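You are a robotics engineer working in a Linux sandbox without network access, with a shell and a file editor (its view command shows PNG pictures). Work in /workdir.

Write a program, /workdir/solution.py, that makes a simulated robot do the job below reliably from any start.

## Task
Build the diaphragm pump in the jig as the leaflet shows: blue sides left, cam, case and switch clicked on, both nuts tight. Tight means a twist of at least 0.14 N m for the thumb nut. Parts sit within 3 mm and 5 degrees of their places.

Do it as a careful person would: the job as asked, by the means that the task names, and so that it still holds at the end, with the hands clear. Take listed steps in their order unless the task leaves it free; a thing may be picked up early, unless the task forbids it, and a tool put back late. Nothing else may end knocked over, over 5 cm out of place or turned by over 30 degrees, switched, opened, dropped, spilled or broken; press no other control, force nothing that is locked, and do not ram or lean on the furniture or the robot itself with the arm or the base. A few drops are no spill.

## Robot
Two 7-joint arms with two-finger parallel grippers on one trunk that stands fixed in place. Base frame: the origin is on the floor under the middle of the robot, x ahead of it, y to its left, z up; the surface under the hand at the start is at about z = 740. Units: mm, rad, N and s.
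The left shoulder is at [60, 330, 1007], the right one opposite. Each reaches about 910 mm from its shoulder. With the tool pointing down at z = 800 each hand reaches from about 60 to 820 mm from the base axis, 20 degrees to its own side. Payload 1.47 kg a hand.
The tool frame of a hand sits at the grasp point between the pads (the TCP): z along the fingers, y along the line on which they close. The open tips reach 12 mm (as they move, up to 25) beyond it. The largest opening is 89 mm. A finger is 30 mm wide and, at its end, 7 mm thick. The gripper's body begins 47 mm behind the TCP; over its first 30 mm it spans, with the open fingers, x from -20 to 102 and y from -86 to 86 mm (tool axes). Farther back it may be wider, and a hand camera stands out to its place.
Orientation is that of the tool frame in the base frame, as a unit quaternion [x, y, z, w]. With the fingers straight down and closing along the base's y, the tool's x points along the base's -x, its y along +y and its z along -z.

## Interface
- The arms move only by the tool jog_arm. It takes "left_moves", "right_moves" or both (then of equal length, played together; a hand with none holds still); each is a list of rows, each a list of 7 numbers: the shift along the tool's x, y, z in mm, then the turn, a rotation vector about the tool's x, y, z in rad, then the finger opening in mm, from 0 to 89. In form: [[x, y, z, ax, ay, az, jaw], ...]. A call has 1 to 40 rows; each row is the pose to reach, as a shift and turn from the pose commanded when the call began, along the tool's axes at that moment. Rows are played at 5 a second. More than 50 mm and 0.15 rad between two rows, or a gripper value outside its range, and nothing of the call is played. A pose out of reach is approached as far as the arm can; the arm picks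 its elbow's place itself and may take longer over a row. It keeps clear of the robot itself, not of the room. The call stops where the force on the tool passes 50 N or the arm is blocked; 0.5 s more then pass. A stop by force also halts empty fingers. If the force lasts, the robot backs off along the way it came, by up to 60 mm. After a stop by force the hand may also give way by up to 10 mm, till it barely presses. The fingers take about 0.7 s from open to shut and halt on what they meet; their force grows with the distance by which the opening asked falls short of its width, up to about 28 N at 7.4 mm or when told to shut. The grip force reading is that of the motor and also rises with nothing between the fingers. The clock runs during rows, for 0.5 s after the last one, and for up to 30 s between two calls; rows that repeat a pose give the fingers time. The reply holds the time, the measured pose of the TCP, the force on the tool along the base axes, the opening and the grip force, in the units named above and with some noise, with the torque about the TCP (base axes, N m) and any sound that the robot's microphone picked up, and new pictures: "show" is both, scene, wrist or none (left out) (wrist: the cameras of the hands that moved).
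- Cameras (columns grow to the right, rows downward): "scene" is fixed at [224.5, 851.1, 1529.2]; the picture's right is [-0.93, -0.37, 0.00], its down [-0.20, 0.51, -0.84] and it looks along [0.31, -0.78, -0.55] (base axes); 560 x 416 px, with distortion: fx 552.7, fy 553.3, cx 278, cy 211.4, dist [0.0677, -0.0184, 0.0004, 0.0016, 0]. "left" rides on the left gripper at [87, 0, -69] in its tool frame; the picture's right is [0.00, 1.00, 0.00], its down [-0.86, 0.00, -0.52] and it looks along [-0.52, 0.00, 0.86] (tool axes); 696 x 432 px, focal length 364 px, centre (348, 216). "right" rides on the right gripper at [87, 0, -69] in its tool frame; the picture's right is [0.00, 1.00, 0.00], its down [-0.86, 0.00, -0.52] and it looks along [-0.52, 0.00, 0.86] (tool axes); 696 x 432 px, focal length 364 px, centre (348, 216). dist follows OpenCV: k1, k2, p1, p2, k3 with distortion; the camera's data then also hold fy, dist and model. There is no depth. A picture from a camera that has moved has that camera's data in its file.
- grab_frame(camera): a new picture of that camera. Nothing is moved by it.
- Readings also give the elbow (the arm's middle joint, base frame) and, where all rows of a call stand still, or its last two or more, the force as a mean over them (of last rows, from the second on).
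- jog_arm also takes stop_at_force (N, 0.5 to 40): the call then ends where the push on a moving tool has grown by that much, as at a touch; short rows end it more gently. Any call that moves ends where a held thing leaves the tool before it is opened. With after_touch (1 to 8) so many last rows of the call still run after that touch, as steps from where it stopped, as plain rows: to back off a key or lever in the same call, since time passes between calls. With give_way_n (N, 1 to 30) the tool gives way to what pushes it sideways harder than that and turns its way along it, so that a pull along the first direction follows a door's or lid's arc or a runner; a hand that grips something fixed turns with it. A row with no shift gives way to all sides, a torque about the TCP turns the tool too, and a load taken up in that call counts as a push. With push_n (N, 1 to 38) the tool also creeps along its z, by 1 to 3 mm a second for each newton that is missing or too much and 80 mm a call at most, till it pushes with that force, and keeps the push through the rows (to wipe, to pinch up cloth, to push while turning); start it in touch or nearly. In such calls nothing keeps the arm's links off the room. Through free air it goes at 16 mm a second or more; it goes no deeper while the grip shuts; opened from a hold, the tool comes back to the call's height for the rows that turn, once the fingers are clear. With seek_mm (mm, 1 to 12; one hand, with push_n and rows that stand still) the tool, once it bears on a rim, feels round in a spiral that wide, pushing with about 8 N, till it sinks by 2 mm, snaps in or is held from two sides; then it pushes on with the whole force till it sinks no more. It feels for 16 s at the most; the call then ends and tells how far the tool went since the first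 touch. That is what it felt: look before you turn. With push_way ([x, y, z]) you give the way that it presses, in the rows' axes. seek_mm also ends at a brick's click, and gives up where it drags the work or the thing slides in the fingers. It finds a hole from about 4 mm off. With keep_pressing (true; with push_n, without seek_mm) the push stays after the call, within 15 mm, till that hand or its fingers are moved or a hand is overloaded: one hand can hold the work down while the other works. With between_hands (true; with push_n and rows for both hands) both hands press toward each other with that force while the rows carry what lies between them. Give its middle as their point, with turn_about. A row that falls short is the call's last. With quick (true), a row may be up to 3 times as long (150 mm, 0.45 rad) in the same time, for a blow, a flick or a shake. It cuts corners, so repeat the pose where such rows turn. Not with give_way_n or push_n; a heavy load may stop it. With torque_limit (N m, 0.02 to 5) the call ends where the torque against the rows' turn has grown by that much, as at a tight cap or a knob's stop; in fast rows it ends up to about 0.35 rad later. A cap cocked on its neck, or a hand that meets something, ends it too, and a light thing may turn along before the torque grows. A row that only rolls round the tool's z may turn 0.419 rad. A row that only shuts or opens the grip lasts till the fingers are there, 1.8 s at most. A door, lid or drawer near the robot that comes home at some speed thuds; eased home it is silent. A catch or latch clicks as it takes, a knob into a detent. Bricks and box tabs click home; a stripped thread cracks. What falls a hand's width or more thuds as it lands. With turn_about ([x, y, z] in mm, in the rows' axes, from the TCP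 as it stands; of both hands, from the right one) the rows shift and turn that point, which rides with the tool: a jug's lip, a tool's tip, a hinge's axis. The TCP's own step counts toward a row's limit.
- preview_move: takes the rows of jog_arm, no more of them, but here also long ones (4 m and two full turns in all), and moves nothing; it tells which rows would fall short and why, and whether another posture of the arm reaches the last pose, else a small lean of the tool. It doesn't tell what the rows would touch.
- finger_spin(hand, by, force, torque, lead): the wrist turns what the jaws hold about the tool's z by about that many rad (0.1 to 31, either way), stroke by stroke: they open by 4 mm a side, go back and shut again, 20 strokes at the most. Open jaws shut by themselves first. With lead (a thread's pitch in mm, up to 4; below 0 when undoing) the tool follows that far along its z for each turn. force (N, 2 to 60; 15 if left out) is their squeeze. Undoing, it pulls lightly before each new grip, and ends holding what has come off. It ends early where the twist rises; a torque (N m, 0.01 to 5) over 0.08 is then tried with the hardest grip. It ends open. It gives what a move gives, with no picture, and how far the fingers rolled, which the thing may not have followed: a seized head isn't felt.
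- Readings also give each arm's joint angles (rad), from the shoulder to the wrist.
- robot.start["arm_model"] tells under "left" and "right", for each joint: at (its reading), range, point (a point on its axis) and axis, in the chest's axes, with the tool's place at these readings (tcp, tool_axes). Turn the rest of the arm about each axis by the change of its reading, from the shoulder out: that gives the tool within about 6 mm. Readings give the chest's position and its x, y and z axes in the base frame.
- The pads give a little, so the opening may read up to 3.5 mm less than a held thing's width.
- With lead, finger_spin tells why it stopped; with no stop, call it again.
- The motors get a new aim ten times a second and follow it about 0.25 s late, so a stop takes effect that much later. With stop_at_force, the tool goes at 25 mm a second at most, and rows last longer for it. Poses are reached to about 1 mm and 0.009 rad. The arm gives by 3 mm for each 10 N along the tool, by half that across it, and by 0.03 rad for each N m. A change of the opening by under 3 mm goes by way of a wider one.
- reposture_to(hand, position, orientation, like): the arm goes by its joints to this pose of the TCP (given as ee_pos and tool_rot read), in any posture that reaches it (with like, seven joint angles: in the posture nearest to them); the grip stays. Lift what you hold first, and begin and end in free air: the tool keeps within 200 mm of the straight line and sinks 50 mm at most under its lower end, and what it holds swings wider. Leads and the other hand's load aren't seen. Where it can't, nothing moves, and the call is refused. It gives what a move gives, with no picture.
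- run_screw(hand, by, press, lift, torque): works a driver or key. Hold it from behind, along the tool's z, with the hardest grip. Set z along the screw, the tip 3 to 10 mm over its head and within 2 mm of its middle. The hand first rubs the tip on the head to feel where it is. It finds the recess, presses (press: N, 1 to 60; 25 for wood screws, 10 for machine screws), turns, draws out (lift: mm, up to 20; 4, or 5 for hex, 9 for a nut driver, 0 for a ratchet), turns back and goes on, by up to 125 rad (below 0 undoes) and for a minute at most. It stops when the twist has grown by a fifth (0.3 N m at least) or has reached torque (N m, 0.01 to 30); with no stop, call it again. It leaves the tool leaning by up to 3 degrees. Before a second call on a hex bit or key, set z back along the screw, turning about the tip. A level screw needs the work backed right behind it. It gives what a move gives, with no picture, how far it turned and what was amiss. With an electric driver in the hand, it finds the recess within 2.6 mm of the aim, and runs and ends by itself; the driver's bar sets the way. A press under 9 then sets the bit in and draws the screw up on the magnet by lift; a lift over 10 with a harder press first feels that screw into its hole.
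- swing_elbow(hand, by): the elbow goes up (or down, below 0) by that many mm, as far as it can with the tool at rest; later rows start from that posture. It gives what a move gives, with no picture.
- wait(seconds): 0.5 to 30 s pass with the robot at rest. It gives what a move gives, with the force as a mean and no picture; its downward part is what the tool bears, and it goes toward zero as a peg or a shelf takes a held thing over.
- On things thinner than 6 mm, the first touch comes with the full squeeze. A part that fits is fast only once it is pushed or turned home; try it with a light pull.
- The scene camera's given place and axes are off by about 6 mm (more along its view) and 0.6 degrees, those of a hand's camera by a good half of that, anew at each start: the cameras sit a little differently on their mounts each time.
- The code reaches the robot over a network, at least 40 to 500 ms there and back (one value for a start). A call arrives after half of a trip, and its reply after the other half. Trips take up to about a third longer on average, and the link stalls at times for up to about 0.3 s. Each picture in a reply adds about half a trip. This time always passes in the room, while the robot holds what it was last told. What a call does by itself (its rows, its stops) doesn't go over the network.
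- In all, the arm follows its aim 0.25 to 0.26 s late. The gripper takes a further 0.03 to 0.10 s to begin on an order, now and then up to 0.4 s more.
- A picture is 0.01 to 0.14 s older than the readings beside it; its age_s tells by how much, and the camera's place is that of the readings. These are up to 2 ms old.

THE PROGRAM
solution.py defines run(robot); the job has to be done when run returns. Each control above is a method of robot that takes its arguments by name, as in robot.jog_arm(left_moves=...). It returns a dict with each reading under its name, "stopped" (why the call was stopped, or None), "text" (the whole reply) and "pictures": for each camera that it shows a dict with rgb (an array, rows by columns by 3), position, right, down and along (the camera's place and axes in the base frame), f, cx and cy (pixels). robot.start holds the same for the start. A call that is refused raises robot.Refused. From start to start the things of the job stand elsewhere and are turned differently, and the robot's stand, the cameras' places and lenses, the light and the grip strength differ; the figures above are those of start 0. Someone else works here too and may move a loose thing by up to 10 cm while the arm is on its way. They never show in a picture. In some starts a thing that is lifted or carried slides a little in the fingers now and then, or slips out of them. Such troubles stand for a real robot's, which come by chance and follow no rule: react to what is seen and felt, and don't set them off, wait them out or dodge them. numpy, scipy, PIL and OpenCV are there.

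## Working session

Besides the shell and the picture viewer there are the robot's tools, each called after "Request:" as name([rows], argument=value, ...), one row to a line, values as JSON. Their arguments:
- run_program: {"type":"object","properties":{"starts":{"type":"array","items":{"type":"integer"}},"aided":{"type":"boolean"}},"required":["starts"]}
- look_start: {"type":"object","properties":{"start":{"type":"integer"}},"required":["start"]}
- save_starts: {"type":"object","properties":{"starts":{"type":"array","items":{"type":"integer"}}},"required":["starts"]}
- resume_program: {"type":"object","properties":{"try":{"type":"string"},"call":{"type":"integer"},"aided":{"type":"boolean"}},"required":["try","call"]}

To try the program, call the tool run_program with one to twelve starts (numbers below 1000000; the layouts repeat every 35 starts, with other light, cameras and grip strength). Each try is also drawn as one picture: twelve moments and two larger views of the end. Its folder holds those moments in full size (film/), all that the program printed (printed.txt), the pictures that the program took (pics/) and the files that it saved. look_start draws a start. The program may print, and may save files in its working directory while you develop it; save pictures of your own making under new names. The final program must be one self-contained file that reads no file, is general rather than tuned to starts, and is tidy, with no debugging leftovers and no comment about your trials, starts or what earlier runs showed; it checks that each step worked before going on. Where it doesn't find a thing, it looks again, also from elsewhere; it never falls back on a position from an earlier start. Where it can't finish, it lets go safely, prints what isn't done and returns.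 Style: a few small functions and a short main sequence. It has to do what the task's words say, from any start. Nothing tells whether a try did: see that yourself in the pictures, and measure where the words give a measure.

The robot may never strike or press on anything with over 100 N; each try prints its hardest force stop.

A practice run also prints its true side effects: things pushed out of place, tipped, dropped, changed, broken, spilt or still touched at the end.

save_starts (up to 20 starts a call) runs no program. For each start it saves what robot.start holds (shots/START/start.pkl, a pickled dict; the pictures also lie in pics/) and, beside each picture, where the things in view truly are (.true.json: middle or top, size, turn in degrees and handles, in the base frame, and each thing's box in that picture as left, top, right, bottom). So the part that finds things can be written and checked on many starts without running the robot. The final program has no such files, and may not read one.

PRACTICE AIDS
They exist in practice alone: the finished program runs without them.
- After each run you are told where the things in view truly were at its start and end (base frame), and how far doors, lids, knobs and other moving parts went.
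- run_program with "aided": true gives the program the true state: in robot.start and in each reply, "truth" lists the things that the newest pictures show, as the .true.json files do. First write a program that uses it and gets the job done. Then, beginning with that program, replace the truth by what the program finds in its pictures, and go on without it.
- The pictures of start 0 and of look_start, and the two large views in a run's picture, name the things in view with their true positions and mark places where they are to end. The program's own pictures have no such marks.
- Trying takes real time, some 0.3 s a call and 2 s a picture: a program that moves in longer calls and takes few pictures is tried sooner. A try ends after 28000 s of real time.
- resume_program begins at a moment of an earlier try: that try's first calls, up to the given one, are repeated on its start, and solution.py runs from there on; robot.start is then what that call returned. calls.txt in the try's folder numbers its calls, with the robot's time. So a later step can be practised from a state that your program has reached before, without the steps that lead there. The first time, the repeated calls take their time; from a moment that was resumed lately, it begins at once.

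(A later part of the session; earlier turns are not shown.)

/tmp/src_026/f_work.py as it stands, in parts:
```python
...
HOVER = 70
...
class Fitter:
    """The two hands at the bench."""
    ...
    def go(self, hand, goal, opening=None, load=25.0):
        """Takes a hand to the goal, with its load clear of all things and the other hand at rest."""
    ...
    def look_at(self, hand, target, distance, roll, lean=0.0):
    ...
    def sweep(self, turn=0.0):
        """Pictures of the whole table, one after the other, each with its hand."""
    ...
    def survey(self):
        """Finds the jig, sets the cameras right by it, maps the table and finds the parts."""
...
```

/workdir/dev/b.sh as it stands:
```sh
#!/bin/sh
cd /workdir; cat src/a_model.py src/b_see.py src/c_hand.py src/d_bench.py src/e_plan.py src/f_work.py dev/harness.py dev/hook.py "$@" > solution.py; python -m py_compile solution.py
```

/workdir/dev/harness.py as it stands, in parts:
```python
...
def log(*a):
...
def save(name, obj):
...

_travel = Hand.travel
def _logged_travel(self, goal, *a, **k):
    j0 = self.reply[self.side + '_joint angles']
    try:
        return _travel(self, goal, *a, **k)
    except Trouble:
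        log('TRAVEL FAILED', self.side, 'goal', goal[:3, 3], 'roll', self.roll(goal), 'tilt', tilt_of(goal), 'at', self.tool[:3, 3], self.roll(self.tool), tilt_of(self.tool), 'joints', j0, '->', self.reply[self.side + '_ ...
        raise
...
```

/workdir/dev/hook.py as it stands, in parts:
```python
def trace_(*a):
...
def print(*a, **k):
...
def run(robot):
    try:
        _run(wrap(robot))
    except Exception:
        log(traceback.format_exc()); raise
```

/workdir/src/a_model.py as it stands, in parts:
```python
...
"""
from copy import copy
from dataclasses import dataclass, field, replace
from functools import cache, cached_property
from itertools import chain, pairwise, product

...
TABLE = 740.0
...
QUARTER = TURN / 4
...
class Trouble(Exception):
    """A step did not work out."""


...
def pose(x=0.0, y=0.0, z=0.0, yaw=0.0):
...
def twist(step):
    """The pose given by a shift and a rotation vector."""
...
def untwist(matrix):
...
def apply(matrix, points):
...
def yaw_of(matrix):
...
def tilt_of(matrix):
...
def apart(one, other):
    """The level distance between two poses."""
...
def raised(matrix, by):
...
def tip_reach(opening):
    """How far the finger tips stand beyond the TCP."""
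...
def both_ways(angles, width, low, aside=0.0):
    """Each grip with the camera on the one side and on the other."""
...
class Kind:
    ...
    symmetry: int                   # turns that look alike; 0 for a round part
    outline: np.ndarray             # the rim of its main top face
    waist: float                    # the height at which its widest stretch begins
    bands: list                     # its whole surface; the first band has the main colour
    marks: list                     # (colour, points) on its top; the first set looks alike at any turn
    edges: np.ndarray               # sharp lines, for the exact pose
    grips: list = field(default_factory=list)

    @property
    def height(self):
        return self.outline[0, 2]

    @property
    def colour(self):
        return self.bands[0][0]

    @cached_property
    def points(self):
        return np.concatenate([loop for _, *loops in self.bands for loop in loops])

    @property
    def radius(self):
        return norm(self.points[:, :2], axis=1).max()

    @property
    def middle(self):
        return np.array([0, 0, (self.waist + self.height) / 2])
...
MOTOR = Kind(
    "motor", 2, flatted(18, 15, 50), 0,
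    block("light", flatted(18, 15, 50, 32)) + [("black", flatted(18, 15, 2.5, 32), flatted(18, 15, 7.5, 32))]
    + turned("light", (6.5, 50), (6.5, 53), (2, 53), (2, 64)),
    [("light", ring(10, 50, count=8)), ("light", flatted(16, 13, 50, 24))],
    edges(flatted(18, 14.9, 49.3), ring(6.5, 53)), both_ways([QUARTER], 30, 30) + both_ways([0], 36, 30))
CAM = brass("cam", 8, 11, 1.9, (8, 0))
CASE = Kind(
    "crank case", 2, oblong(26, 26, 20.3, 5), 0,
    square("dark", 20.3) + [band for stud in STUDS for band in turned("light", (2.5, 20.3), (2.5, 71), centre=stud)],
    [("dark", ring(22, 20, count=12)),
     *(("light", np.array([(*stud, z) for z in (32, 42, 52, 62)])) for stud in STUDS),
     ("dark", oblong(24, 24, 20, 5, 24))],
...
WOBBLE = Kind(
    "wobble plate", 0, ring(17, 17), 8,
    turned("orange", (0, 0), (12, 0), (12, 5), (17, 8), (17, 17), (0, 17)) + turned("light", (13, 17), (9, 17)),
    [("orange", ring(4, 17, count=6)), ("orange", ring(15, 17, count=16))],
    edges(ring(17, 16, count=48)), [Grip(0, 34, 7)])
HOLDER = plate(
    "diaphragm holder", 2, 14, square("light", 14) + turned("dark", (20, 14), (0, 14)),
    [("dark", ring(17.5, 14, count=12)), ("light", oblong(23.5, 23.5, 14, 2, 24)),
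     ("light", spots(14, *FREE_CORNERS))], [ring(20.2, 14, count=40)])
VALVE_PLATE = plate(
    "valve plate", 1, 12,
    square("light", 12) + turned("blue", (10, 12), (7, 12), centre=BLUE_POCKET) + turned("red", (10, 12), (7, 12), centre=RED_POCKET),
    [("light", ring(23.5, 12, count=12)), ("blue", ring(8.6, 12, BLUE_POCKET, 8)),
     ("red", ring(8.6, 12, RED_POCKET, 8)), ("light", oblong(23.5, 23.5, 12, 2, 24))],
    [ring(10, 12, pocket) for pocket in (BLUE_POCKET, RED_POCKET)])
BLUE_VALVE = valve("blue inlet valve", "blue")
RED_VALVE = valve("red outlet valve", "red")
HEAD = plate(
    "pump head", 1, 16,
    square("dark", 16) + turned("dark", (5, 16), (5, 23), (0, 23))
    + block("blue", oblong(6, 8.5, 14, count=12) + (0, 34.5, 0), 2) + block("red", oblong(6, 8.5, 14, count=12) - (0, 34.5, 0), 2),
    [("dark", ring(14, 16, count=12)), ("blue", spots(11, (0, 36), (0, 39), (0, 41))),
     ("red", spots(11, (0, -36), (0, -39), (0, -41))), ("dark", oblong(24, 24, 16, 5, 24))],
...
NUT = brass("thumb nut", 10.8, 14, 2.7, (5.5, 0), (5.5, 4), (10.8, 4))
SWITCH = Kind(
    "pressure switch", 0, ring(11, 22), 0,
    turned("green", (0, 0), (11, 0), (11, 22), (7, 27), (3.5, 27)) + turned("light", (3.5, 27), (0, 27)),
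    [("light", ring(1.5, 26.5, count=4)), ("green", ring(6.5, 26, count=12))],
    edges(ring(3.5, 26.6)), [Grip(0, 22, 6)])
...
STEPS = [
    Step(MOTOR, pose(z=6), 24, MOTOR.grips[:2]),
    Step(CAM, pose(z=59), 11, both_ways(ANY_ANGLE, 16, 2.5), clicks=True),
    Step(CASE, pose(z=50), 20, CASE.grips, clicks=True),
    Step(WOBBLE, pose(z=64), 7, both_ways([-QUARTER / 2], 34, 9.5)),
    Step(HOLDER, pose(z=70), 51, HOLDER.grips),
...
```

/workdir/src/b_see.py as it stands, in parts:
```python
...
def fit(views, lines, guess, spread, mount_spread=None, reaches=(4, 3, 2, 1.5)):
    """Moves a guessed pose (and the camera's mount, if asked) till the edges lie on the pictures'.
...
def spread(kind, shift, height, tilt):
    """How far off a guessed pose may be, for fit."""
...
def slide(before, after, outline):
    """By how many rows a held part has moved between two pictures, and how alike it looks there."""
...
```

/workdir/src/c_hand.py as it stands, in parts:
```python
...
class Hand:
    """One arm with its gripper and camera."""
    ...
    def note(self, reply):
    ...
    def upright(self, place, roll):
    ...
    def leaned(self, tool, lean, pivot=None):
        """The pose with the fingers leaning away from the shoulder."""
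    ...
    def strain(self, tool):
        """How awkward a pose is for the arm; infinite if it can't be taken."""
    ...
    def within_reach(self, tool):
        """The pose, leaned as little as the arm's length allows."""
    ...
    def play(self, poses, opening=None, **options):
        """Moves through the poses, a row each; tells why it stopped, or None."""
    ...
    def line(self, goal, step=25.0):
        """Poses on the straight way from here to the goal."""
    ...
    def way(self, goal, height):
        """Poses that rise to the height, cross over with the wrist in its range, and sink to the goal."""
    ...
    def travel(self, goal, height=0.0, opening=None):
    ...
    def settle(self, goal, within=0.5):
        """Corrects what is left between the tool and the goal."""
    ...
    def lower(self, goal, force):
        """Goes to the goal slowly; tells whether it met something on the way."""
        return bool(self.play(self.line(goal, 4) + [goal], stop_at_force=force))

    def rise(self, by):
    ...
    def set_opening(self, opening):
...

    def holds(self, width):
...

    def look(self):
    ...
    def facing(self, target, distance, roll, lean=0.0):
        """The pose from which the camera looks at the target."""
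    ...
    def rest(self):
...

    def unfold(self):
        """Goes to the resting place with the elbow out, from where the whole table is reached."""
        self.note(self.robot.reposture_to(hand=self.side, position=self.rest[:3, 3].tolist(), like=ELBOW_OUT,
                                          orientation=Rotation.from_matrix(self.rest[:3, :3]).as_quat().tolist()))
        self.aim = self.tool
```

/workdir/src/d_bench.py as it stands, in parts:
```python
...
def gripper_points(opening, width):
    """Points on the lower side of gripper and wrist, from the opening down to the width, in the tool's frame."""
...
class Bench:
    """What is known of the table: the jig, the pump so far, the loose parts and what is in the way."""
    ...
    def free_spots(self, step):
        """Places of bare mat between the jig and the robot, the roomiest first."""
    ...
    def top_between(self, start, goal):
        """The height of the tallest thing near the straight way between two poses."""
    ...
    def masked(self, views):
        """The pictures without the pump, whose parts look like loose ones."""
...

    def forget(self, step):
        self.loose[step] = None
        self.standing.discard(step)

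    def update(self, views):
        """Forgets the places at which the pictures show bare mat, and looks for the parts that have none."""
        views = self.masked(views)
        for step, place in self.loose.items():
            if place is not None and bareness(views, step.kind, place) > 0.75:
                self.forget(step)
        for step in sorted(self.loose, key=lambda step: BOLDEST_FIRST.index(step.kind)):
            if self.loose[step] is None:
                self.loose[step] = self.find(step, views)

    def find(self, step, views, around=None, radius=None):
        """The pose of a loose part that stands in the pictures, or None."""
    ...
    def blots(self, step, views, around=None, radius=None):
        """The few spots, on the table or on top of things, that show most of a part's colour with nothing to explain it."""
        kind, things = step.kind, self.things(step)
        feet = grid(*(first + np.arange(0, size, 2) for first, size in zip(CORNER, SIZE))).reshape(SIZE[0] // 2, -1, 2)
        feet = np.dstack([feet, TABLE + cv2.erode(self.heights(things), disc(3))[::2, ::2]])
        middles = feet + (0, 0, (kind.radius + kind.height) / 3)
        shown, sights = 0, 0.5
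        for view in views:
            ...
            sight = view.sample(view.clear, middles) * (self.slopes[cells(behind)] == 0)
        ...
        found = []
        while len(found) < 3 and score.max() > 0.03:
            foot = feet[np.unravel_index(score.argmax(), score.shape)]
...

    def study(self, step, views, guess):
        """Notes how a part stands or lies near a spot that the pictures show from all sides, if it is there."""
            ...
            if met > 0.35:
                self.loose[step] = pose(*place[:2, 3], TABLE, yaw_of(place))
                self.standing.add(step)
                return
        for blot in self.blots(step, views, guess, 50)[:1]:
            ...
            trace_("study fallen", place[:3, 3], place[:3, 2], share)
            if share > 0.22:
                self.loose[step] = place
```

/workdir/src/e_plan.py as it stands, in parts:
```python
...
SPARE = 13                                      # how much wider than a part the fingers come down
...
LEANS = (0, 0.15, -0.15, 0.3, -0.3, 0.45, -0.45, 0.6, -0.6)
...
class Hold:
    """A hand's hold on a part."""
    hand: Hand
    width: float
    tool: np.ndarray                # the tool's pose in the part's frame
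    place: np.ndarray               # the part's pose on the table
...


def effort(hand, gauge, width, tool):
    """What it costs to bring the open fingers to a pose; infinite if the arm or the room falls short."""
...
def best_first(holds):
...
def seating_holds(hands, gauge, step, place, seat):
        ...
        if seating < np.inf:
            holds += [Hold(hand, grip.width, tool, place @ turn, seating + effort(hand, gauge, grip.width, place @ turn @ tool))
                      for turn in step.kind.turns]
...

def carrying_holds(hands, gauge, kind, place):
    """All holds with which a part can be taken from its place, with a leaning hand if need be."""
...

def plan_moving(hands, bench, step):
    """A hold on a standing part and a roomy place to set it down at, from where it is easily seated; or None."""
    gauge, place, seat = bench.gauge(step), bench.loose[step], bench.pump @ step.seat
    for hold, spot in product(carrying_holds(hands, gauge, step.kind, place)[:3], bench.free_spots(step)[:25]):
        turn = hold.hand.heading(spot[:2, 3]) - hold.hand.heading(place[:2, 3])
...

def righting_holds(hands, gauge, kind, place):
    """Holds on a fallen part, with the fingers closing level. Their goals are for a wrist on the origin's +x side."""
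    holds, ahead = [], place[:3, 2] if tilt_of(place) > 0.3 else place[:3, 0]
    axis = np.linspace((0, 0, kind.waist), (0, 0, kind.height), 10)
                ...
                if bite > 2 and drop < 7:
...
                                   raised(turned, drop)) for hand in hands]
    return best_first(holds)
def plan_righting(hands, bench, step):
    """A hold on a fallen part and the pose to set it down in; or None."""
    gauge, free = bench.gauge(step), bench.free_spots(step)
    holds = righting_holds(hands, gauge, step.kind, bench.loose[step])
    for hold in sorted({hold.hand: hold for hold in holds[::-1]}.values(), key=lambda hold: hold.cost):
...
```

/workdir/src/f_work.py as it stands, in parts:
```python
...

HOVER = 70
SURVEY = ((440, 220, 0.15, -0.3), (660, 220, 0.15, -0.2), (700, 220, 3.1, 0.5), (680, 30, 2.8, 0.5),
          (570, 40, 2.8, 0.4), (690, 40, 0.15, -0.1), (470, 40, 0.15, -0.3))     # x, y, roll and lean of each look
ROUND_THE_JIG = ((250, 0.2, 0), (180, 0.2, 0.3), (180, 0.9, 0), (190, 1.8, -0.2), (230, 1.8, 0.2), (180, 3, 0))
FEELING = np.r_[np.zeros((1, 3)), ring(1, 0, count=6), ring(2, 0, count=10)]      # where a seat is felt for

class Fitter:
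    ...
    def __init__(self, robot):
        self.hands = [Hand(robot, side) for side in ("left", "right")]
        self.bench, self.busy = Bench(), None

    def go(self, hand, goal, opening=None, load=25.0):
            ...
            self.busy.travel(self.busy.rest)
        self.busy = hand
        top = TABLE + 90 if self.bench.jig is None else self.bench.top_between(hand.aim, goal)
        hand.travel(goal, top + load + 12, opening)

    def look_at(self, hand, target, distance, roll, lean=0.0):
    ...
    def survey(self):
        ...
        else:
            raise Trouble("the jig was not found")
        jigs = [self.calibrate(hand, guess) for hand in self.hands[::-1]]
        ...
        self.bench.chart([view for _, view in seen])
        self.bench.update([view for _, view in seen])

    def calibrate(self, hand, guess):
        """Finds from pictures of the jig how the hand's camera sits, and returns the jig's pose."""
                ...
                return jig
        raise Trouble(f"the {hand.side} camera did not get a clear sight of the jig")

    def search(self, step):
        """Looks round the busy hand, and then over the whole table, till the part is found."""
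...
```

View /tmp/m.png

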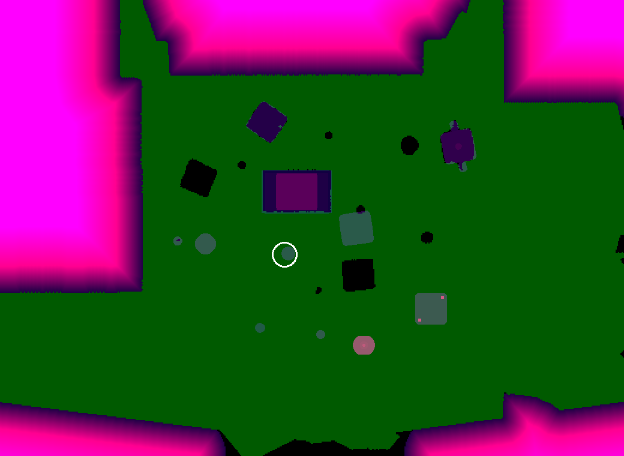

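```bash
cd /workdir && python - <<'E'
p='src/a_model.py';s=open(p).read()
s=s.replace('''    """A step did not work out."""
''','''    """A step did not work out, but may be tried again."""


class Stuck(Exception):
    """The job can't be finished."""
''')
open(p,'w').write(s)

p='src/e_plan.py';s=open(p).read()
s=s.replace('''    hand: Hand
    width: float''','''    hand: Hand
    step: Step
    width: float''')
s=s.replace("Hold(hand, grip.width, tool, place @ turn,","Hold(hand, step, grip.width, tool, place @ turn,")
a=s.index('def carrying_holds');b=s.index('def plan_moving')
s=s[:a]+'''def carrying_holds(hands, gauge, step, place):
    """All holds with which a part can be taken from its place, with a leaning hand if need be."""
    holds = []
    for hand, grip, lean in product(hands, step.kind.grips, LEANS):
        tool = grip.tool(lean)
        holds += [Hold(hand, step, grip.width, tool, place @ turn, effort(hand, gauge, grip.width, place @ turn @ tool))
                  for turn in step.kind.turns]
    return best_first(holds)


'''+s[b:]
s=s.replace("carrying_holds(hands, gauge, step.kind, place)","carrying_holds(hands, gauge, step, place)")
s=s.replace("def righting_holds(hands, gauge, kind, place):","def righting_holds(hands, gauge, step, place):")
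s=s.replace("    holds, ahead = [], place[:3, 2] if","    kind, holds, ahead = step.kind, [], place[:3, 2] if")
s=s.replace('''                    holds += [Hold(hand, width, tool, place, cost + 0.8 * drop + 20 / bite + effort(hand, gauge, width, place @ tool),
                                   raised(turned, drop)) for hand in hands]''','''                    holds += [Hold(hand, step, width, tool, place, goal=raised(turned, drop),
                                   cost=cost + 0.8 * drop + 20 / bite + effort(hand, gauge, width, place @ tool)) for hand in hands]''')
s=s.replace("righting_holds(hands, gauge, step.kind, bench","righting_holds(hands, gauge, step, bench")
open(p,'w').write(s)

p='src/d_bench.py';s=open(p).read()
s=s.replace("score.max() > 0.03","score.max() > 0.08")
s=s.replace('''    def forget(self, step):
        self.loose[step] = None
        self.standing.discard(step)
''','''    def put(self, step, place, standing=False):
        """Notes where a loose part is; None if that is not known."""
        self.loose[step] = place
        self.standing = self.standing | {step} if standing else self.standing - {step}
''')
s=s.replace("                self.forget(step)\n","                self.put(step, None)\n")
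s=s.replace("        self.forget(step)\n        place = self.find(step, masked","        self.put(step, None)\n        place = self.find(step, masked")
s=s.replace('''                self.loose[step] = pose(*place[:2, 3], TABLE, yaw_of(place))
                self.standing.add(step)
''','''                self.put(step, pose(*place[:2, 3], TABLE, yaw_of(place)), standing=True)
''').replace('''            if share > 0.22:
                self.loose[step] = place''','''            if share > 0.22:
                self.put(step, place)''')
open(p,'w').write(s)

p='src/c_hand.py';s=open(p).read()
s=s.replace('''    def holds(self, width):
        return abs(self.width - width) < 3 + 0.12 * width and self.reply[self.side + "_grasp_force"] > 10
''','''    def holds(self, width=None):
        """Whether the fingers squeeze something, of this width if one is given."""
        squeezing = self.reply[self.side + "_grasp_force"] > 10 and self.width > self.opening + 2
        return squeezing and (width is None or abs(self.width - width) < 3 + 0.12 * width)
''')
s=s.replace('''        """Goes to the goal slowly; tells whether it met something on the way."""
        return bool(self.play(self.line(goal, 4) + [goal], stop_at_force=force))''','''        """Goes to the goal slowly; tells whether something held it up well before."""
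        return bool(self.play(self.line(goal, 4) + [goal], stop_at_force=force)) and self.tool[2, 3] > goal[2, 3] + 1.5''')
s=s.replace('''    def unfold(self):
        """Goes to the resting place with the elbow out, from where the whole table is reached."""
''','''    @property
    def twisted(self):
        """Whether the arm has left the posture with the elbow out."""
        joints = self.reply[self.side + "_joint angles"]
        return not (0.7 < joints[2] < 2.4 and -2.95 < joints[4] < -0.3 and joints[5] > 0.3)

    def unfold(self):
        """Goes to the resting place with the elbow out, from where the whole table is reached."""
        if self.tool[2, 3] < self.rest[2, 3]:
            self.rise(self.rest[2, 3] - self.tool[2, 3])
''')
open(p,'w').write(s)

p='src/f_work.py';s=open(p).read()
s=s.replace('''FEELING =''','''ROUND_A_PART = ((4.7, 0), (3.2, -0.25), (1.7, 0), (0.2, 0.25))
FEELING =''')
s=s.replace("self.bench, self.busy = Bench(), None","self.bench, self.busy, self.hold = Bench(), None, None")
s=s.replace('''        self.busy = hand
        top =''','''        self.busy = hand
        if hand.twisted and self.hold is None:
            hand.unfold()
        top =''')
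s=s.replace('raise Trouble("the jig was not found")','raise Stuck("the jig was not found")')
s=s.replace('raise Trouble(f"the {hand.side} camera did not','raise Stuck(f"the {hand.side} camera did not')
s=s.replace('''        self.bench.update([view for _, view in seen])
''','''        self.bench.update([view for _, view in seen])
        self.bench.standing = {step for step, place in self.bench.loose.items() if place is not None}
''')
s=s[:s.index('    def search(self, step):')]+'''    def examine(self, step, guess):
        """Looks at a spot from all sides; tells whether the part is there."""
        hand = min(self.hands, key=lambda hand: norm(hand.shoulder[:2] - guess[:2, 3]))
        target, gauge, views = apply(guess, step.kind.middle), self.bench.gauge(step), []
        for roll, lean in ROUND_A_PART:
            for distance in 2 * step.kind.radius + np.arange(140, 300, 10):
                if gauge(apply(raised(hand.facing(target, distance, roll, lean), -20), gripper_points(89, 89))) == 8:
                    break
            views.append(self.look_at(hand, target, distance, roll, lean))
        self.bench.study(step, views, guess)
        return self.bench.loose[step] is not None

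    def search(self, step):
        """Finds out where and how a part lies: where it was last seen, below the busy hand, or anywhere on the table."""
        bench, hand, below = self.bench, self.busy, np.r_[self.busy.tool[:2, 3], TABLE]

        def nearby(turn):
            for roll, lean in ((3, 0.3), (0.8, -0.2)):
                yield hand, self.look_at(hand, below, 280, roll + turn, lean)

        if bench.loose[step] is not None and self.examine(step, bench.loose[step]):
            return
        for looks in (nearby(0), nearby(1.2), self.sweep(), self.sweep(1.2)):
            views = [view for _, view in looks]
            bench.update(views)
            glimpsed = [] if bench.loose[step] is None else [bench.loose[step]]
            if any(self.examine(step, guess) for guess in glimpsed + bench.blots(step, views)):
                return
        raise Stuck(f"the {step.kind.name} was not found")

    def locate(self, hold):
        """Makes sure from above that a part still stands at its place, and notes exactly where."""
        step, kind, view = hold.step, hold.step.kind, hold.hand.look()
        self.bench.update([view])
        views = self.bench.masked([view])
        starts, found = [hold.place], self.bench.find(step, views, hold.place, 8)
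        if found is not None:
            starts.append(min((found @ turn for turn in kind.turns), key=lambda turned: abs(yaw_of(inv(hold.place) @ turned))))
        fits = [fit(views, kind.edges, start, spread(kind, 2, 0.1, 0.001), reaches=(6, 4, 3, 2, 1.5)) for start in starts]
        place, _, met = max(fits, key=lambda result: result[2])
        trace_("hover", untwist(inv(hold.place) @ place), [round(float(f[2]), 2) for f in fits])
        if met < 0.33 or abs(yaw_of(inv(hold.place) @ place)) > 0.15:
            self.bench.standing.discard(step)
            raise Trouble(f"the {kind.name} has been moved")
        hold.place = pose(*place[:2, 3], TABLE, yaw_of(place))
        self.bench.put(step, hold.place, standing=True)

    def take(self, hold):
        """Shuts the fingers on a part and, if it stands, notes how it lies in them."""
        hand, kind, standing = hold.hand, hold.step.kind, hold.step in self.bench.standing
        trace_("plan", kind.name, hand.side, untwist(hold.place)[[0, 1, 5]], "roll", hand.roll(hold.place @ hold.tool), "lean", tilt_of(hold.place @ hold.tool), "cost", hold.cost, "goal", hold.goal is not None and (hold.goal[:3, 3], hold.goal[2, 2].round(2)))
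        self.go(hand, hand.within_reach(raised(hold.place @ hold.tool, HOVER)), hold.width + SPARE)
        if standing:
            self.locate(hold)
        tool = hold.place @ hold.tool
        self.bench.standing.discard(hold.step)
        if hand.lower(raised(tool, kind.height), 6) or hand.lower(tool, 6):
            raise Trouble(f"the fingers met something on the way to the {kind.name}")
        hand.settle(tool, 0.8)
        hand.set_opening(hold.width - 12)
        gripped = hand.holds(hold.width)
        if gripped and standing:
            hold.view = hand.look()
            place, _, met = fit([hold.view], kind.edges, hold.place, spread(kind, 1, 0.2, 0.005), reaches=(5, 3, 2, 1.5))
            trace_("taken", untwist(inv(hold.place) @ place), met, hand.width)
            gripped, hold.tool = met > 0.22, inv(place) @ hold.view.tool
        if not gripped:
            self.let_go(hold)
            raise Trouble(f"the fingers missed the {kind.name}")
        self.bench.put(hold.step, None)
        self.hold = hold

    def check_grip(self, hold, rows_allowed):
        """Checks that the part has not slid in the fingers."""
        kind = hold.step.kind
        rows, alike = slide(hold.view, hold.hand.look(), apply(hold.view.tool @ inv(hold.tool), kind.outline))
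        trace_("carried", rows, alike, hold.hand.width)
        if not hold.hand.holds(hold.width) or abs(rows) > rows_allowed or alike < 0.3:
            raise Trouble(f"the {kind.name} slid in the fingers")

    def let_go(self, hold):
        """Takes the load off, opens the fingers and lifts them clear."""
        hand, self.hold = hold.hand, None
        hand.aim = raised(hand.tool, np.clip(0.3 * hand.reply[hand.side + "_force"][2], 0, 6))
        hand.set_opening(max(hand.width, hold.width) + SPARE if hand.holds() else hold.width + SPARE)
        hand.rise(HOVER)

    def set_down(self, hold, place):
        """Carries the part to a place on the table and lets go of it once it touches."""
        hand, tool = hold.hand, place @ hold.tool
        self.go(hand, raised(tool, 20), load=hold.tool[2, 3] + 5 if hold.view else 110)
        hand.lower(raised(tool, -2), 3)
        held = hand.holds()
        self.let_go(hold)
        self.bench.put(hold.step, place if held else None, standing=held and place is hold.goal and hold.view is not None)

    def make_safe(self):
        """After a mishap: puts back what is left in the fingers, or else lifts them clear."""
        hand, hold = self.busy, self.hold
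        if hold is not None and hand.holds():
            self.set_down(hold, hold.place)
        elif hand.tool[2, 3] < TABLE + 2 * HOVER:
            hand.rise(TABLE + 2 * HOVER - hand.tool[2, 3])
        self.hold = None

    def make_room(self, step):
        """Moves away the nearest loose part that keeps the fingers from this one."""
        gaps = {other: apart(self.bench.loose[other], self.bench.loose[step]) - other.kind.radius - step.kind.radius
                for other in self.bench.standing - {step}}
        for other in sorted(gaps, key=gaps.get):
            hold = plan_moving(self.hands, self.bench, other) if gaps[other] < 60 else None
            if hold is not None:
                self.take(hold)
                self.set_down(hold, hold.goal)
                return
        self.bench.standing.discard(step)
        raise Trouble(f"there is no room to take hold of the {step.kind.name}")

    def insert(self, hold):
        """Carries the part to its seat and lowers it in, feeling for the way where it catches, and clicks it on."""
        hand, step, seat = hold.hand, hold.step, self.bench.pump @ hold.step.seat
        slack = 6.5 if step.kind is NUT else 3.5 if step.clicks else 1.5

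        def gap():
            if not hand.holds(hold.width):
                raise Trouble(f"the {step.kind.name} slipped out of the fingers")
            trace_("gap", untwist(inv(seat) @ hand.tool @ inv(hold.tool)), hand.heard)
            return (hand.tool @ inv(hold.tool))[2, 3] - seat[2, 3]

        self.go(hand, raised(seat, step.entry + 5) @ hold.tool, load=hold.tool[2, 3])
        self.check_grip(hold, 2)
        hand.heard.clear()
        height = step.entry + 3
        for shift in FEELING:
            aim = seat @ pose(*shift)
            hand.settle(raised(aim, height) @ hold.tool)
            hand.lower(raised(aim, -1) @ hold.tool, 4)
            if gap() > slack:
                hand.play([hand.aim] * 4, push_n=7)
            if gap() < slack or "snap" in hand.heard:
                break
            height = gap() + 2
            hand.play([raised(hand.tool, 3.5)] * 2)
            self.check_grip(hold, 5)
        else:
            raise Trouble(f"the {step.kind.name} does not go into its seat")
        for force in (8, 13, 18, 23) if step.clicks else ():
            if "snap" not in hand.heard:
                hand.play([hand.aim] * 5, push_n=force)
                gap()
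        if step.clicks and "snap" not in hand.heard:
            raise Trouble(f"the {step.kind.name} did not click on")

    def spin(self, hold):
        """Spins a nut down its stud, with the finger tips just over the head's boss."""
        hand, seat, self.hold = hold.hand, self.bench.pump @ hold.step.seat, None
        for lead in (0.8, 0.1, 0.1, 0.1, 0.1):
            hand.note(hand.robot.finger_spin(hand=hand.side, by=13, lead=lead, force=25, torque=NUT_TORQUE))
            hand.aim, why = hand.tool, hand.reply["stopped"] or ""
            hand.set_opening(hold.width + 10)
            if "twist" in why:
                return
            if "nothing" in why:
                raise Trouble("the thumb nut came off its stud")
            hand.settle(hand.upright((*seat[:2, 3], seat[2, 3] + 8.5 + tip_reach(hold.width)), hand.roll(hand.tool)))

    def tighten(self, hold):
        """Turns a nut in slow strokes, with a deep grip beside the boss, till it withstands the twist."""
        hand, seat = hold.hand, self.bench.pump @ hold.step.seat
        strokes = [[seat @ grip.tool() @ pose(yaw=angle) for angle in np.arange(-0.4, 0.41, 0.04)]
                   for grip in both_ways([-QUARTER / 2], hold.width, 3.5)]
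        stroke = min(strokes, key=lambda stroke: hand.strain(stroke[0]) + hand.strain(stroke[-1]))
        for _ in range(40):
            hand.travel(raised(stroke[0], 12), opening=hold.width + 10)
            hand.lower(stroke[0], 5)
            hand.set_opening(0)
            if not hand.holds(hold.width):
                self.let_go(hold)
                raise Trouble("the thumb nut came off its stud")
            slack = hand.reply[hand.side + "_wrist_torque"][2]
            stopped = hand.play(stroke, torque_limit=NUT_TORQUE)
            twist_felt = abs(hand.reply[hand.side + "_wrist_torque"][2] - slack)
            trace_("stroke", untwist(inv(stroke[0]) @ hand.tool), twist_felt, stopped)
            if stopped and twist_felt > 0.2:
                return
            hand.set_opening(hold.width + 10)
        raise Stuck("a thumb nut does not get tight")

    def inspect(self, step, hand, turn):
        """Tells from two pictures whether the part sits in its seat, and notes how the pump stands now."""
        seat, roll = self.bench.pump @ step.seat, hand.roll(hand.tool)
        height = max(self.bench.top_between(seat, seat) + 30, seat[2, 3] + step.kind.height + 65)
        views = []
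        for roll in roll + np.sign(2 - roll) * np.array([turn, turn + 1.4]):
            self.go(hand, hand.within_reach(hand.upright((*seat[:2, 3], height), roll)), 89)
            views.append(hand.look())
        seen, _, met = fit(views, step.kind.edges, seat, spread(step.kind, 1.5, 1.5, 0.02), reaches=(8, 6, 4, 3, 2, 1.5))
        off = untwist(inv(self.bench.jig @ step.seat) @ seen)
        trace_("inspect", off * (1, 1, 1, 1e2, 1e2, 1e2), met)
        if met < 0.25 or norm(off[:2]) > 2.8 or not -3.5 < off[2] < 2.2 or norm(off[3:]) > 0.08:
            return False
        for top in [built for built in self.bench.built if built.kind in (CASE, HOLDER, VALVE_PLATE, HEAD)][-1:]:
            seen, _, met = fit(views, top.kind.edges, self.bench.pump @ top.seat, spread(top.kind, 1.5, 1.5, 0.02))
            trace_("pump", untwist(inv(self.bench.pump @ top.seat) @ seen) * (1, 1, 1, 1e2, 1e2, 1e2), met)
            if met > 0.33:
                self.bench.pump = pose(*seen[:2, 3], TABLE, yaw_of(seen))
        return True

    def mount(self, hold):
        """Seats and fastens the part in the fingers. A click or a tight thread proves its seat; else the pictures must."""
        step, bench = hold.step, self.bench
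        self.insert(hold)
        if step.kind is NUT:
            self.spin(hold)
            self.tighten(hold)
        self.let_go(hold)
        del bench.loose[step]
        bench.built.append(step)
        seen = any(self.inspect(step, hold.hand, turn) for turn in (0, 0.5))
        if not (seen or step.clicks or step.kind is NUT):
            bench.put(bench.built.pop(), None)
            raise Trouble(f"the {step.kind.name} does not sit right")

    def advance(self, step):
        """Brings a part one move nearer to its seat: stands it up, gives it room, shifts it, or mounts it."""
        if step not in self.bench.standing:
            self.search(step)
        hold = (plan_seating if step in self.bench.standing else plan_righting)(self.hands, self.bench, step)
        if hold is None:
            self.make_room(step)
        else:
            self.take(hold)
            self.mount(hold) if hold.goal is None else self.set_down(hold, hold.goal)

    def fit_on(self, step):
        """Does one step of the leaflet, with more tries where something goes wrong."""
        for _ in range(16):
            try:
                self.make_safe()
                self.advance(step)
            except Trouble as trouble:
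                print(f"Mishap: {trouble}.")
            if step in self.bench.built:
                return
        raise Stuck(f"the {step.kind.name} could not be fitted")


def run(robot):
    fitter = Fitter(robot)
    try:
        for hand in fitter.hands:
            hand.unfold()
        fitter.survey()
        for step in STEPS:
            fitter.fit_on(step)
        print("The pump is built.")
    except (Trouble, Stuck, robot.Refused) as reason:
        missing = [step.kind.name for step in STEPS if step not in fitter.bench.built]
        print(f"Stopped: {reason}. Not fitted: {', '.join(missing)}.")
    if fitter.busy is not None:
        with suppress(Trouble, robot.Refused):
            fitter.make_safe()
            fitter.busy.travel(fitter.busy.rest, opening=89)
'''
s=s.replace("HOVER = 70\n","HOVER = 70\nNUT_TORQUE = 0.26                               # N m; a nut counts as tight from 0.14 on\n")
open(p,'w').write(s)
p='src/a_model.py';s=open(p).read()
s=s.replace("from copy import copy\n","from contextlib import suppress\nfrom copy import copy\n").replace("import chain, pairwise","import pairwise")
open(p,'w').write(s)

p='dev/harness.py';s=open(p).read()
s=s.replace('''    try:
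        return _travel(self, goal, *a, **k)
''','''    try:
        _travel(self, goal, *a, **k)
        _joints.append(self.reply[self.side + '_joint angles'])
        if self.twisted: log('TWISTED', self.side, _joints[-1], goal[:3, 3], round(self.roll(goal), 2), round(tilt_of(goal), 2))
''').replace("_travel = Hand.travel\n","_travel = Hand.travel\n_joints = []\n")
open(p,'w').write(s)
p='dev/hook.py';s=open(p).read()
s=s.replace("        log(traceback.format_exc()); raise","        log(traceback.format_exc()); raise\n    if _joints: log('JOINTS', np.min(_joints, 0), np.max(_joints, 0))")
open(p,'w').write(s)
E
cat > dev/x_right.py <<'E'

KN = {MOTOR:'large motor',WOBBLE:'wobble plate',HOLDER:'diaphragm holder',VALVE_PLATE:'valve plate',BLUE_VALVE:'blue inlet valve',RED_VALVE:'red outlet valve',HEAD:'pump head',CAM:'brass cam',CASE:'crank case',NUT:'thumb nut',SWITCH:'pressure switch'}
def _truth(robot, step, near):
    t = robot.truth; t = t['things'] if isinstance(t, dict) else t
    ts = [x for x in t if x['name'] == KN[step.kind]]
    return min(ts, key=lambda x: norm(np.array(x['centre'][:2]) - near[:2])) if ts else None
def _run(robot):
    F = Fitter(robot); B = F.bench
    rng = np.random.default_rng(int(abs(robot.start['left_ee_pos'][0] * 1000 + robot.start['right_force'][0] * 10)))
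    for h in F.hands: h.unfold()
    F.survey()
    save('survey', F)
    for step in [STEPS[i] for i in rng.permutation([0, 2, 3, 6, 9, 10, 11, 1])]:
        try:
            if step not in B.standing: F.search(step)
            hold = plan_moving(F.hands, B, step)
            F.take(hold)
            hand = hold.hand
            spot = B.free_spots(step)[0]
            lean = rng.uniform(0.6, 0.95)
            tool = hand.leaned(hand.upright((*spot[:2, 3], TABLE + rng.uniform(110, 140)), rng.uniform(2.0, 3.6)), lean)
            F.go(hand, hand.leaned(tool, 0 if hand.slack(tool) < 400 else -0.3), load=hold.tool[2, 3] + 20)
            hand.set_opening(89); F.hold = None
            log('##### DROPPED', step.kind.name)
            for k in range(6):
                try:
                    F.make_safe()
                    F.search(step)
                    t = _truth(robot, step, B.loose[step][:3, 3])
                    log('## FOUND', step.kind.name, 'standing' if step in B.standing else round(np.degrees(np.arccos(B.loose[step][2, 2]))), B.loose[step][:3, 3], 'true', t and (t['centre'], t['tilt']))
                    if step in B.standing: break
                    save(f'fallen{STEPS.index(step)}', F)
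                    F.advance.__func__
                    hold = plan_righting(F.hands, B, step)
                    if hold is None: F.make_room(step)
                    else:
                        F.take(hold); log('   width', hold.width, hold.hand.width); F.set_down(hold, hold.goal)
                except Trouble as e:
                    log('## TROUBLE', e)
        except Exception as e:
            log('## EXC', traceback.format_exc()[-400:])
            F.hold = None; F.busy.set_opening(89); F.busy.rise(60)
E
sh dev/b.sh dev/x_right.py
```

```text
(no output)
```

Request:
run_program(starts=[3,8,12,21], aided=true)

```text
start 3: the program ran to its end; ended at 2399 s after 822 calls; force stops 2, the hardest at 53 N; side effects: dp motor is still touched; picture: runs/029_start3/film.png
truly, at the start (base frame, mm): large motor middle [708.0, 53.0, 772.0], turned 166.0 degrees; wobble plate middle [729.0, 230.0, 748.0], turned -8.0 degrees; diaphragm holder middle [418.0, 141.0, 747.0], turned 62.0 degrees; valve plate middle [416.0, -69.0, 746.0], turned 150.0 degrees; blue inlet valve middle [500.0, -262.0, 748.0], turned -14.0 degrees; red outlet valve middle [726.0, -49.0, 748.0], turned 117.0 degrees; pump head middle [797.0, -247.0, 751.0], turned -113.0 degrees; brass cam middle [747.0, 145.0, 745.0], turned 55.0 degrees; crank case middle [577.0, 163.0, 775.0], turned -130.0 degrees; thumb nut middle [536.0, -75.0, 747.0], turned 100.0 degrees; thumb nut middle [677.0, -53.0, 747.0], turned 175.0 degrees; pressure switch middle [543.0, -227.0, 753.0], turned 173.0 degrees; piped intake weight middle [657.0, 314.0, 757.0], turned 90.0 degrees; short intake tube middle [662.0, 365.0, 760.0]; leaded lamp plate middle [717.0, 355.0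, 770.0], turned -90.0 degrees; piped bottle collar middle [693.0, 392.0, 770.0], turned -90.0 degrees
truly, at the end (base frame, mm): large motor middle [452.0, -180.0, 758.0], turned 101.0 degrees; wobble plate middle [488.0, 9.0, 748.0], turned 58.0 degrees; diaphragm holder middle [418.0, 141.0, 747.0], turned 62.0 degrees; valve plate middle [416.0, -69.0, 746.0], turned 150.0 degrees; blue inlet valve middle [490.0, -135.0, 747.0], turned 10.0 degrees; red outlet valve middle [726.0, -49.0, 748.0], turned 117.0 degrees; pump head middle [797.0, -247.0, 751.0], turned -113.0 degrees; brass cam middle [370.0, -66.0, 745.0], turned 104.0 degrees; crank case middle [503.0, 100.0, 775.0], turned -60.0 degrees; thumb nut middle [387.0, 44.0, 747.0], turned 48.0 degrees; thumb nut middle [328.0, 105.0, 747.0], turned -42.0 degrees; pressure switch middle [327.0, 182.0, 753.0], turned -36.0 degrees; pump leaflet middle [881.0, -3.0, 873.0], turned -88.0 degrees

start 8: the program ran to its end; ended at 1956 s after 623 calls; force stops 0; side effects: none; picture: runs/029_start8/film.png
truly, at the start (base frame, mm): large motor middle [762.0, 81.0, 772.0], turned 111.0 degrees; wobble plate middle [663.0, 241.0, 748.0], turned 165.0 degrees; diaphragm holder middle [536.0, 129.0, 747.0], turned -121.0 degrees; valve plate middle [708.0, -28.0, 746.0], turned 13.0 degrees; blue inlet valve middle [492.0, -62.0, 748.0], turned 53.0 degrees; red outlet valve middle [767.0, 1.0, 748.0], turned -18.0 degrees; pump head middle [696.0, -121.0, 751.0], turned -26.0 degrees; brass cam middle [747.0, 160.0, 745.0], turned -44.0 degrees; crank case middle [539.0, 302.0, 775.0], turned 150.0 degrees; thumb nut middle [618.0, -18.0, 747.0], turned 146.0 degrees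; thumb nut middle [486.0, 30.0, 747.0], turned -162.0 degrees; pressure switch middle [545.0, -133.0, 753.0], turned 138.0 degrees; piped intake weight middle [707.0, 414.0, 757.0], turned 90.0 degrees; short intake tube middle [712.0, 465.0, 760.0]; leaded lamp plate middle [767.0, 455.0, 770.0], turned -90.0 degrees; piped bottle collar middle [743.0, 492.0, 770.0], turned -90.0 degrees
truly, at the end (base frame, mm): wobble plate middle [468.0, 201.0, 748.0], turned -172.0 degrees; diaphragm holder middle [536.0, 129.0, 747.0], turned -121.0 degrees; valve plate middle [708.0, -28.0, 746.0], turned 13.0 degrees; red outlet valve middle [767.0, 1.0, 748.0], turned -18.0 degrees; pump head middle [696.0, -121.0, 751.0], turned -26.0 degrees; crank case middle [570.0, -71.0, 775.0], turned -113.0 degrees; thumb nut middle [585.0, 38.0, 747.0], turned 15.0 degrees; thumb nut middle [538.0, -14.0, 747.0], turned -92.0 degrees; pressure switch middle [418.0, 123.0, 753.0], turned -16.0 degrees; piped intake weight middle [707.0, 414.0, 757.0], turned 90.0 degrees; short intake tube middle [712.0, 465.0, 760.0]; piped bottle collar middle [743.0, 492.0, 770.0], turned -90.0 degrees; pump leaflet middle [905.0, 128.0, 873.0], turned -92.0 degrees; leaded lamp plate middle [767.0, 455.0, 770.0], turned -90.0 degrees; black cell wire middle [736.0, 567.0, 757.0]; short feed tube middle [769.0, 500.0, 773.0]

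start 12: the program ran to its end; ended at 2593 s after 801 calls; force stops 1, the hardest at 53 N; side effects: none; picture: runs/029_start12/film.png
truly, at the start (base frame, mm): large motor middle [665.0, 175.0, 772.0], turned -1.0 degrees; wobble plate middle [542.0, -14.0, 748.0], turned -167.0 degrees; diaphragm holder middle [468.0, -21.0, 747.0], turned 106.0 degrees; valve plate middle [682.0, 89.0, 746.0], turned -131.0 degrees; blue inlet valve middle [534.0, 179.0, 748.0], turned -135.0 degrees; red outlet valve middle [687.0, -301.0, 748.0], turned -37.0 degrees; pump head middle [524.0, 80.0, 751.0], turned -94.0 degrees; brass cam middle [712.0, -6.0, 745.0], turned 12.0 degrees; crank case middle [600.0, 144.0, 775.0], turned -84.0 degrees; thumb nut middle [695.0, -112.0, 747.0], turned 92.0 degrees; thumb nut middle [482.0, -180.0, 747.0], turned 65.0 degrees; pressure switch middle [672.0, -180.0, 753.0], turned 34.0 degrees; piped intake weight middle [657.0, 264.0, 757.0], turned 90.0 degrees; short intake tube middle [662.0, 315.0, 760.0]; piped bottle collar middle [693.0, 342.0, 770.0], turned -90.0 degrees; leaded lamp plate middle [717.0, 305.0, 770.0], turned -90.0 degrees
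truly, at the end (base frame, mm): large motor middle [385.0, -176.0, 758.0], turned -57.0 degrees; wobble plate middle [388.0, -107.0, 748.0], turned -53.0 degrees; diaphragm holder middle [468.0, -21.0, 747.0], turned 106.0 degrees; valve plate middle [679.0, 88.0, 746.0], turned -132.0 degrees; blue inlet valve middle [447.0, 55.0, 748.0], turned -84.0 degrees; red outlet valve middle [687.0, -301.0, 748.0], turned -37.0 degrees; pump head middle [524.0, 80.0, 751.0], turned -94.0 degrees; brass cam middle [450.0, 14.0, 746.0], turned 0.0 degrees; crank case middle [538.0, -146.0, 775.0], turned 51.0 degrees; thumb nut middle [389.0, 55.0, 747.0], turned -175.0 degrees; thumb nut middle [428.0, 134.0, 747.0], turned 172.0 degrees; pressure switch middle [327.0, 113.0, 753.0], turned -97.0 degrees; piped intake weight middle [657.0, 264.0, 757.0], turned 90.0 degrees; short intake tube middle [662.0, 315.0, 760.0]; leaded lamp plate middle [717.0, 305.0, 770.0], turned -90.0 degrees; pump leaflet middle [854.0, -28.0, 873.0], turned -75.0 degrees

start 21: the program ran to its end; ended at 2043 s after 682 calls; force stops 2, the hardest at 74 N; side effects: none; picture: runs/029_start21/film.png
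truly, at the start (base frame, mm): large motor middle [760.0, -101.0, 772.0], turned -100.0 degrees; wobble plate middle [696.0, 190.0, 748.0], turned -43.0 degrees; diaphragm holder middle [512.0, 108.0, 747.0], turned 41.0 degrees; valve plate middle [411.0, -28.0, 746.0], turned 163.0 degrees; blue inlet valve middle [623.0, 82.0, 748.0], turned -101.0 degrees; red outlet valve middle [678.0, 64.0, 748.0], turned -60.0 degrees; pump head middle [646.0, -303.0, 751.0], turned 174.0 degrees; brass cam middle [677.0, 108.0, 745.0], turned -129.0 degrees; crank case middle [794.0, 144.0, 775.0], turned -171.0 degrees; thumb nut middle [710.0, -114.0, 747.0], turned -113.0 degrees; thumb nut middle [576.0, -75.0, 747.0], turned 24.0 degrees; pressure switch middle [687.0, -174.0, 753.0], turned -86.0 degrees
truly, at the end (base frame, mm): large motor middle [544.0, -268.0, 758.0], turned 56.0 degrees; wobble plate middle [501.0, -145.0, 748.0], turned -13.0 degrees; diaphragm holder middle [512.0, 108.0, 747.0], turned 41.0 degrees; valve plate middle [381.0, -185.0, 746.0], turned 147.0 degrees; blue inlet valve middle [576.0, -165.0, 748.0], turned -103.0 degrees; red outlet valve middle [678.0, 64.0, 748.0], turned -60.0 degrees; pump head middle [646.0, -303.0, 751.0], turned 174.0 degrees; brass cam middle [613.0, -19.0, 747.0], turned -129.0 degrees; crank case middle [401.0, -342.0, 766.0], turned -43.0 degrees; thumb nut middle [396.0, 74.0, 747.0], turned 36.0 degrees; thumb nut middle [578.0, -75.0, 747.0], turned 19.0 degrees; pressure switch middle [516.0, -5.0, 753.0], turned -37.0 degrees; leaded lamp plate middle [767.0, 305.0, 770.0], turned -90.0 degrees; short feed tube middle [769.0, 350.0, 773.0]; piped bottle collar middle [743.0, 342.0, 770.0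], turned -90.0 degrees; short intake tube middle [712.0, 315.0, 760.0]
```

```bash
cd /workdir; for s in 3 8; do echo "=== $s"; grep -E '^##|TWISTED|FAILED|JOINTS|width|thud' runs/029_start$s/log.txt | sed 's/  */ /g; s/DROPPED//; s/FOUND //' | cut -c1-150 | awk '/TWISTED/{n++; if(n>3) next} {print}' ; done
```

```text
=== 3
 #94 t225 jog_arm left {} pos [469.6 24.9 858. ] F [ 0. 0.5 -0.8] T [-0.01 0. 0.01] w 88.4 g 0.2 | heard: thud
#####  wobble plate
## wobble plate standing [487.94 9.04 740. ] true ([488.0, 9.0, 748.0], 0)
 #127 t304 jog_arm right {} pos [369.5 25.6 878.3] F [-0.1 -0.2 0.8] T [0.01 0.01 0.04] w 88.7 g 0.1 | heard: thud
#####  thumb nut
TWISTED left [-1.339, -0.314, 2.032, 2.33, 0.429, 0.717, 1.258] [398.77 50.26 818.76] 4.71 0.0
## thumb nut 89 [395.78 48.08 750.71] true ([400.0, 54.0, 751.0], 90)
 width 22 21.9
TWISTED left [-1.777, -0.171, 2.501, 2.346, 0.166, 0.661, 1.45] [388.2 40.55 819.84] 4.71 0.0
## thumb nut standing [386.88 44.16 740. ] true ([387.0, 44.0, 747.0], 0)
#####  cam
TWISTED right [-1.597, -0.112, 2.321, 2.454, 0.143, 0.62, 1.459] [368.73 -60.8 812.04] 4.71 0.0
## cam standing [369.91 -65.68 740. ] true ([370.0, -66.0, 745.0], 0)
#####  crank case
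## crank case 92 [ 454.84 -213.63 766.66] true ([490.0, -216.0, 764.0], 95)
 width 52 52.6
## crank case standing [502.8 99.73 740. ] true ([503.0, 100.0, 775.0], 0)
#####  motor
TRAVEL FAILED left goal [858.25 267.36 840.79] roll 1.7135551140769647 tilt 0.3800000000000009 at [861.4 274.1 868.3] 2.6712218693617147 0.40054213595
## TROUBLE the left hand was stopped on its way
## motor 176 [911.77 331.3 804. ] true ([452.0, -179.0, 758.0], 90)
## TROUBLE there is no room to take hold of the motor
TRAVEL FAILED left goal [872.58 322.9 860.05] roll 1.7247660621300756 tilt 0.4600000000000009 at [873.3 320.4 871.3] 1.728729510110413 0.4941555086097
## TROUBLE the left hand did not get where it was going
## EXC }, **options))
 #511 t1440 jog_arm right {} pos [ 490.6 -155.6 870.2] F [ 0.2 -0.2 0. ] T [0.02 0.04 0. ] w 88.6 g 0.0 | heard: thud stops so far: 2, the hardest at 
#####  pressure switch
## pressure switch 180 [ 496.92 -135.71 767.02] true ([497.0, -136.0, 753.0], 180)
 width 22 22.0
## pressure switch 89 [324.83 172.59 750.99] true ([334.0, 183.0, 751.0], 90)
 width 22 21.7
## pressure switch standing [327.47 181.98 740. ] true ([327.0, 182.0, 753.0], 0)
#####  thumb nut
## thumb nut 180 [538.49 -97.92 754.07] true ([539.0, -98.0, 747.0], 180)
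 width 21 22.0
## thumb nut 93 [321.26 98.58 751.48] true ([328.0, 102.0, 751.0], 90)
 width 21 21.4
## thumb nut standing [327.71 104.61 740. ] true ([328.0, 105.0, 747.0], 0)
 #685 t1957 jog_arm right {} pos [ 489.7 -134.4 869.4] F [-0.1 -0.1 -0.5] T [-0.01 0. 0. ] w 88.5 g 0.1 | heard: thud stops so far: 2, the hardest at 
#####  blue inlet valve
## blue inlet valve 180 [ 469.32 -100.27 756.03] true ([469.0, -100.0, 748.0], 180)
 width 14 13.5
## blue inlet valve 89 [440.96 43.15 746.94] true ([448.0, 45.0, 747.0], 90)
 width 16 16.0
## blue inlet valve 90 [ 488.25 -127.48 746.95] true ([490.0, -135.0, 747.0], 90)
## TROUBLE the fingers met something on the way to the blue inlet valve
## blue inlet valve 90 [ 488.54 -127.37 747. ] true ([490.0, -135.0, 747.0], 90)
## TROUBLE the fingers met something on the way to the blue inlet valve
## blue inlet valve 90 [ 488.35 -127.48 746.99] true ([490.0, -135.0, 747.0], 90)
## TROUBLE the fingers met something on the way to the blue inlet valve
## blue inlet valve 90 [ 488.76 -127.66 746.97] true ([490.0, -135.0, 747.0], 90)
## TROUBLE the fingers met something on the way to the blue inlet valve
JOINTS [-2.02 -1.16 -0.99 0.61 -2.9 -1.11 -2.63] [1.2 1.77 2.55 2.7 0.45 2.2 2.64]
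=== 8
 #96 t259 jog_arm right {} pos [419.9 85.1 856.3] F [0.6 0.1 0.2] T [-0.03 0.02 0.02] w 88.6 g 0.2 | heard: thud
#####  pressure switch
## pressure switch 90 [432.08 199.61 750.91] true ([419.0, 193.0, 751.0], 90)
 width 22 22.0
TWISTED right [-0.45, 1.604, 1.265, 2.41, -2.95, 1.29, 1.627] [407.66 115.98 786.43] 3.41 1.1
TWISTED left [-1.768, -0.112, 2.302, 2.44, 0.143, 0.634, 1.463] [416.81 121.73 816.07] 4.71 0.0
## pressure switch standing [417.38 122.72 740. ] true ([418.0, 123.0, 753.0], 0)
#####  cam
## cam 90 [386.44 80.61 747.97] true ([387.0, 75.0, 747.0], 90)
 width 16 14.9
TWISTED left [-1.97, -0.222, 1.618, 2.035, -2.894, -1.105, 0.037] [380. 390. 960.] 0.31 0.0
## cam standing [417.63 -13.3 740. ] true ([387.0, 75.0, 747.0], 90)
#####  motor
## motor 90 [481.17 173.21 758.15] true ([762.0, 81.0, 772.0], 0)
 width 36 29.8
## motor standing [ 416.53 -113.11 740. ] true ([762.0, 81.0, 772.0], 0)
 #271 t803 jog_arm left {} pos [459.9 204.3 862.9] F [-0.1 -0.9 0.5] T [-0.01 0.04 0. ] w 88.4 g 0.0 | heard: thud
#####  wobble plate
## wobble plate standing [467.49 200.54 740. ] true ([663.0, 241.0, 748.0], 0)
 #302 t887 jog_arm right {} pos [560.8 25.9 868.3] F [ 0.4 -1.1 -0.5] T [ 0.01 -0.01 0.01] w 89.1 g 0.1 | heard: thud
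#####  thumb nut
## thumb nut standing [585.31 37.75 740. ] true ([618.0, -18.0, 747.0], 0)
 #334 t976 jog_arm right {} pos [380.4 204.4 858.1] F [ 0.3 -0.1 0.7] T [-0.02 0.03 -0.01] w 88.6 g 0.2 | heard: thud
#####  thumb nut
## thumb nut 179 [374.39 193.53 754.09] true ([486.0, 30.0, 747.0], 0)
 width 21 22.0
## thumb nut 92 [530.2 -8.26 751.19] true ([486.0, 30.0, 747.0], 0)
 width 21 21.6
## thumb nut standing [537.45 -14.25 740. ] true ([486.0, 30.0, 747.0], 0)
 #414 t1237 jog_arm right {} pos [380.3 44.5 871.2] F [ 0.6 -0.5 0.3] T [-0.02 -0.02 0.02] w 88.7 g 0.1 | heard: thud
#####  blue inlet valve
## blue inlet valve 179 [381.08 33.55 756.06] true ([492.0, -62.0, 748.0], 0)
 width 14 13.5
## blue inlet valve 90 [373.54 197.96 747. ] true ([492.0, -62.0, 748.0], 0)
 width 14 13.6
## blue inlet valve standing [378.03 202.88 740. ] true ([492.0, -62.0, 748.0], 0)
#####  crank case
## crank case 92 [498.5 303.69 774.47] true ([539.0, 302.0, 775.0], 0)
 width 68 73.0
## crank case 91 [574.77 -81.4 766.55] true ([539.0, 302.0, 775.0], 0)
 width 52 51.8
## crank case standing [570.48 -70.63 740. ] true ([539.0, 302.0, 775.0], 0)
JOINTS [-2.23 -1.05 -0.98 0.64 -2.96 -1.1 -2.63] [1.11 1.76 2.53 2.86 0.46 2.19 2.63]
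```

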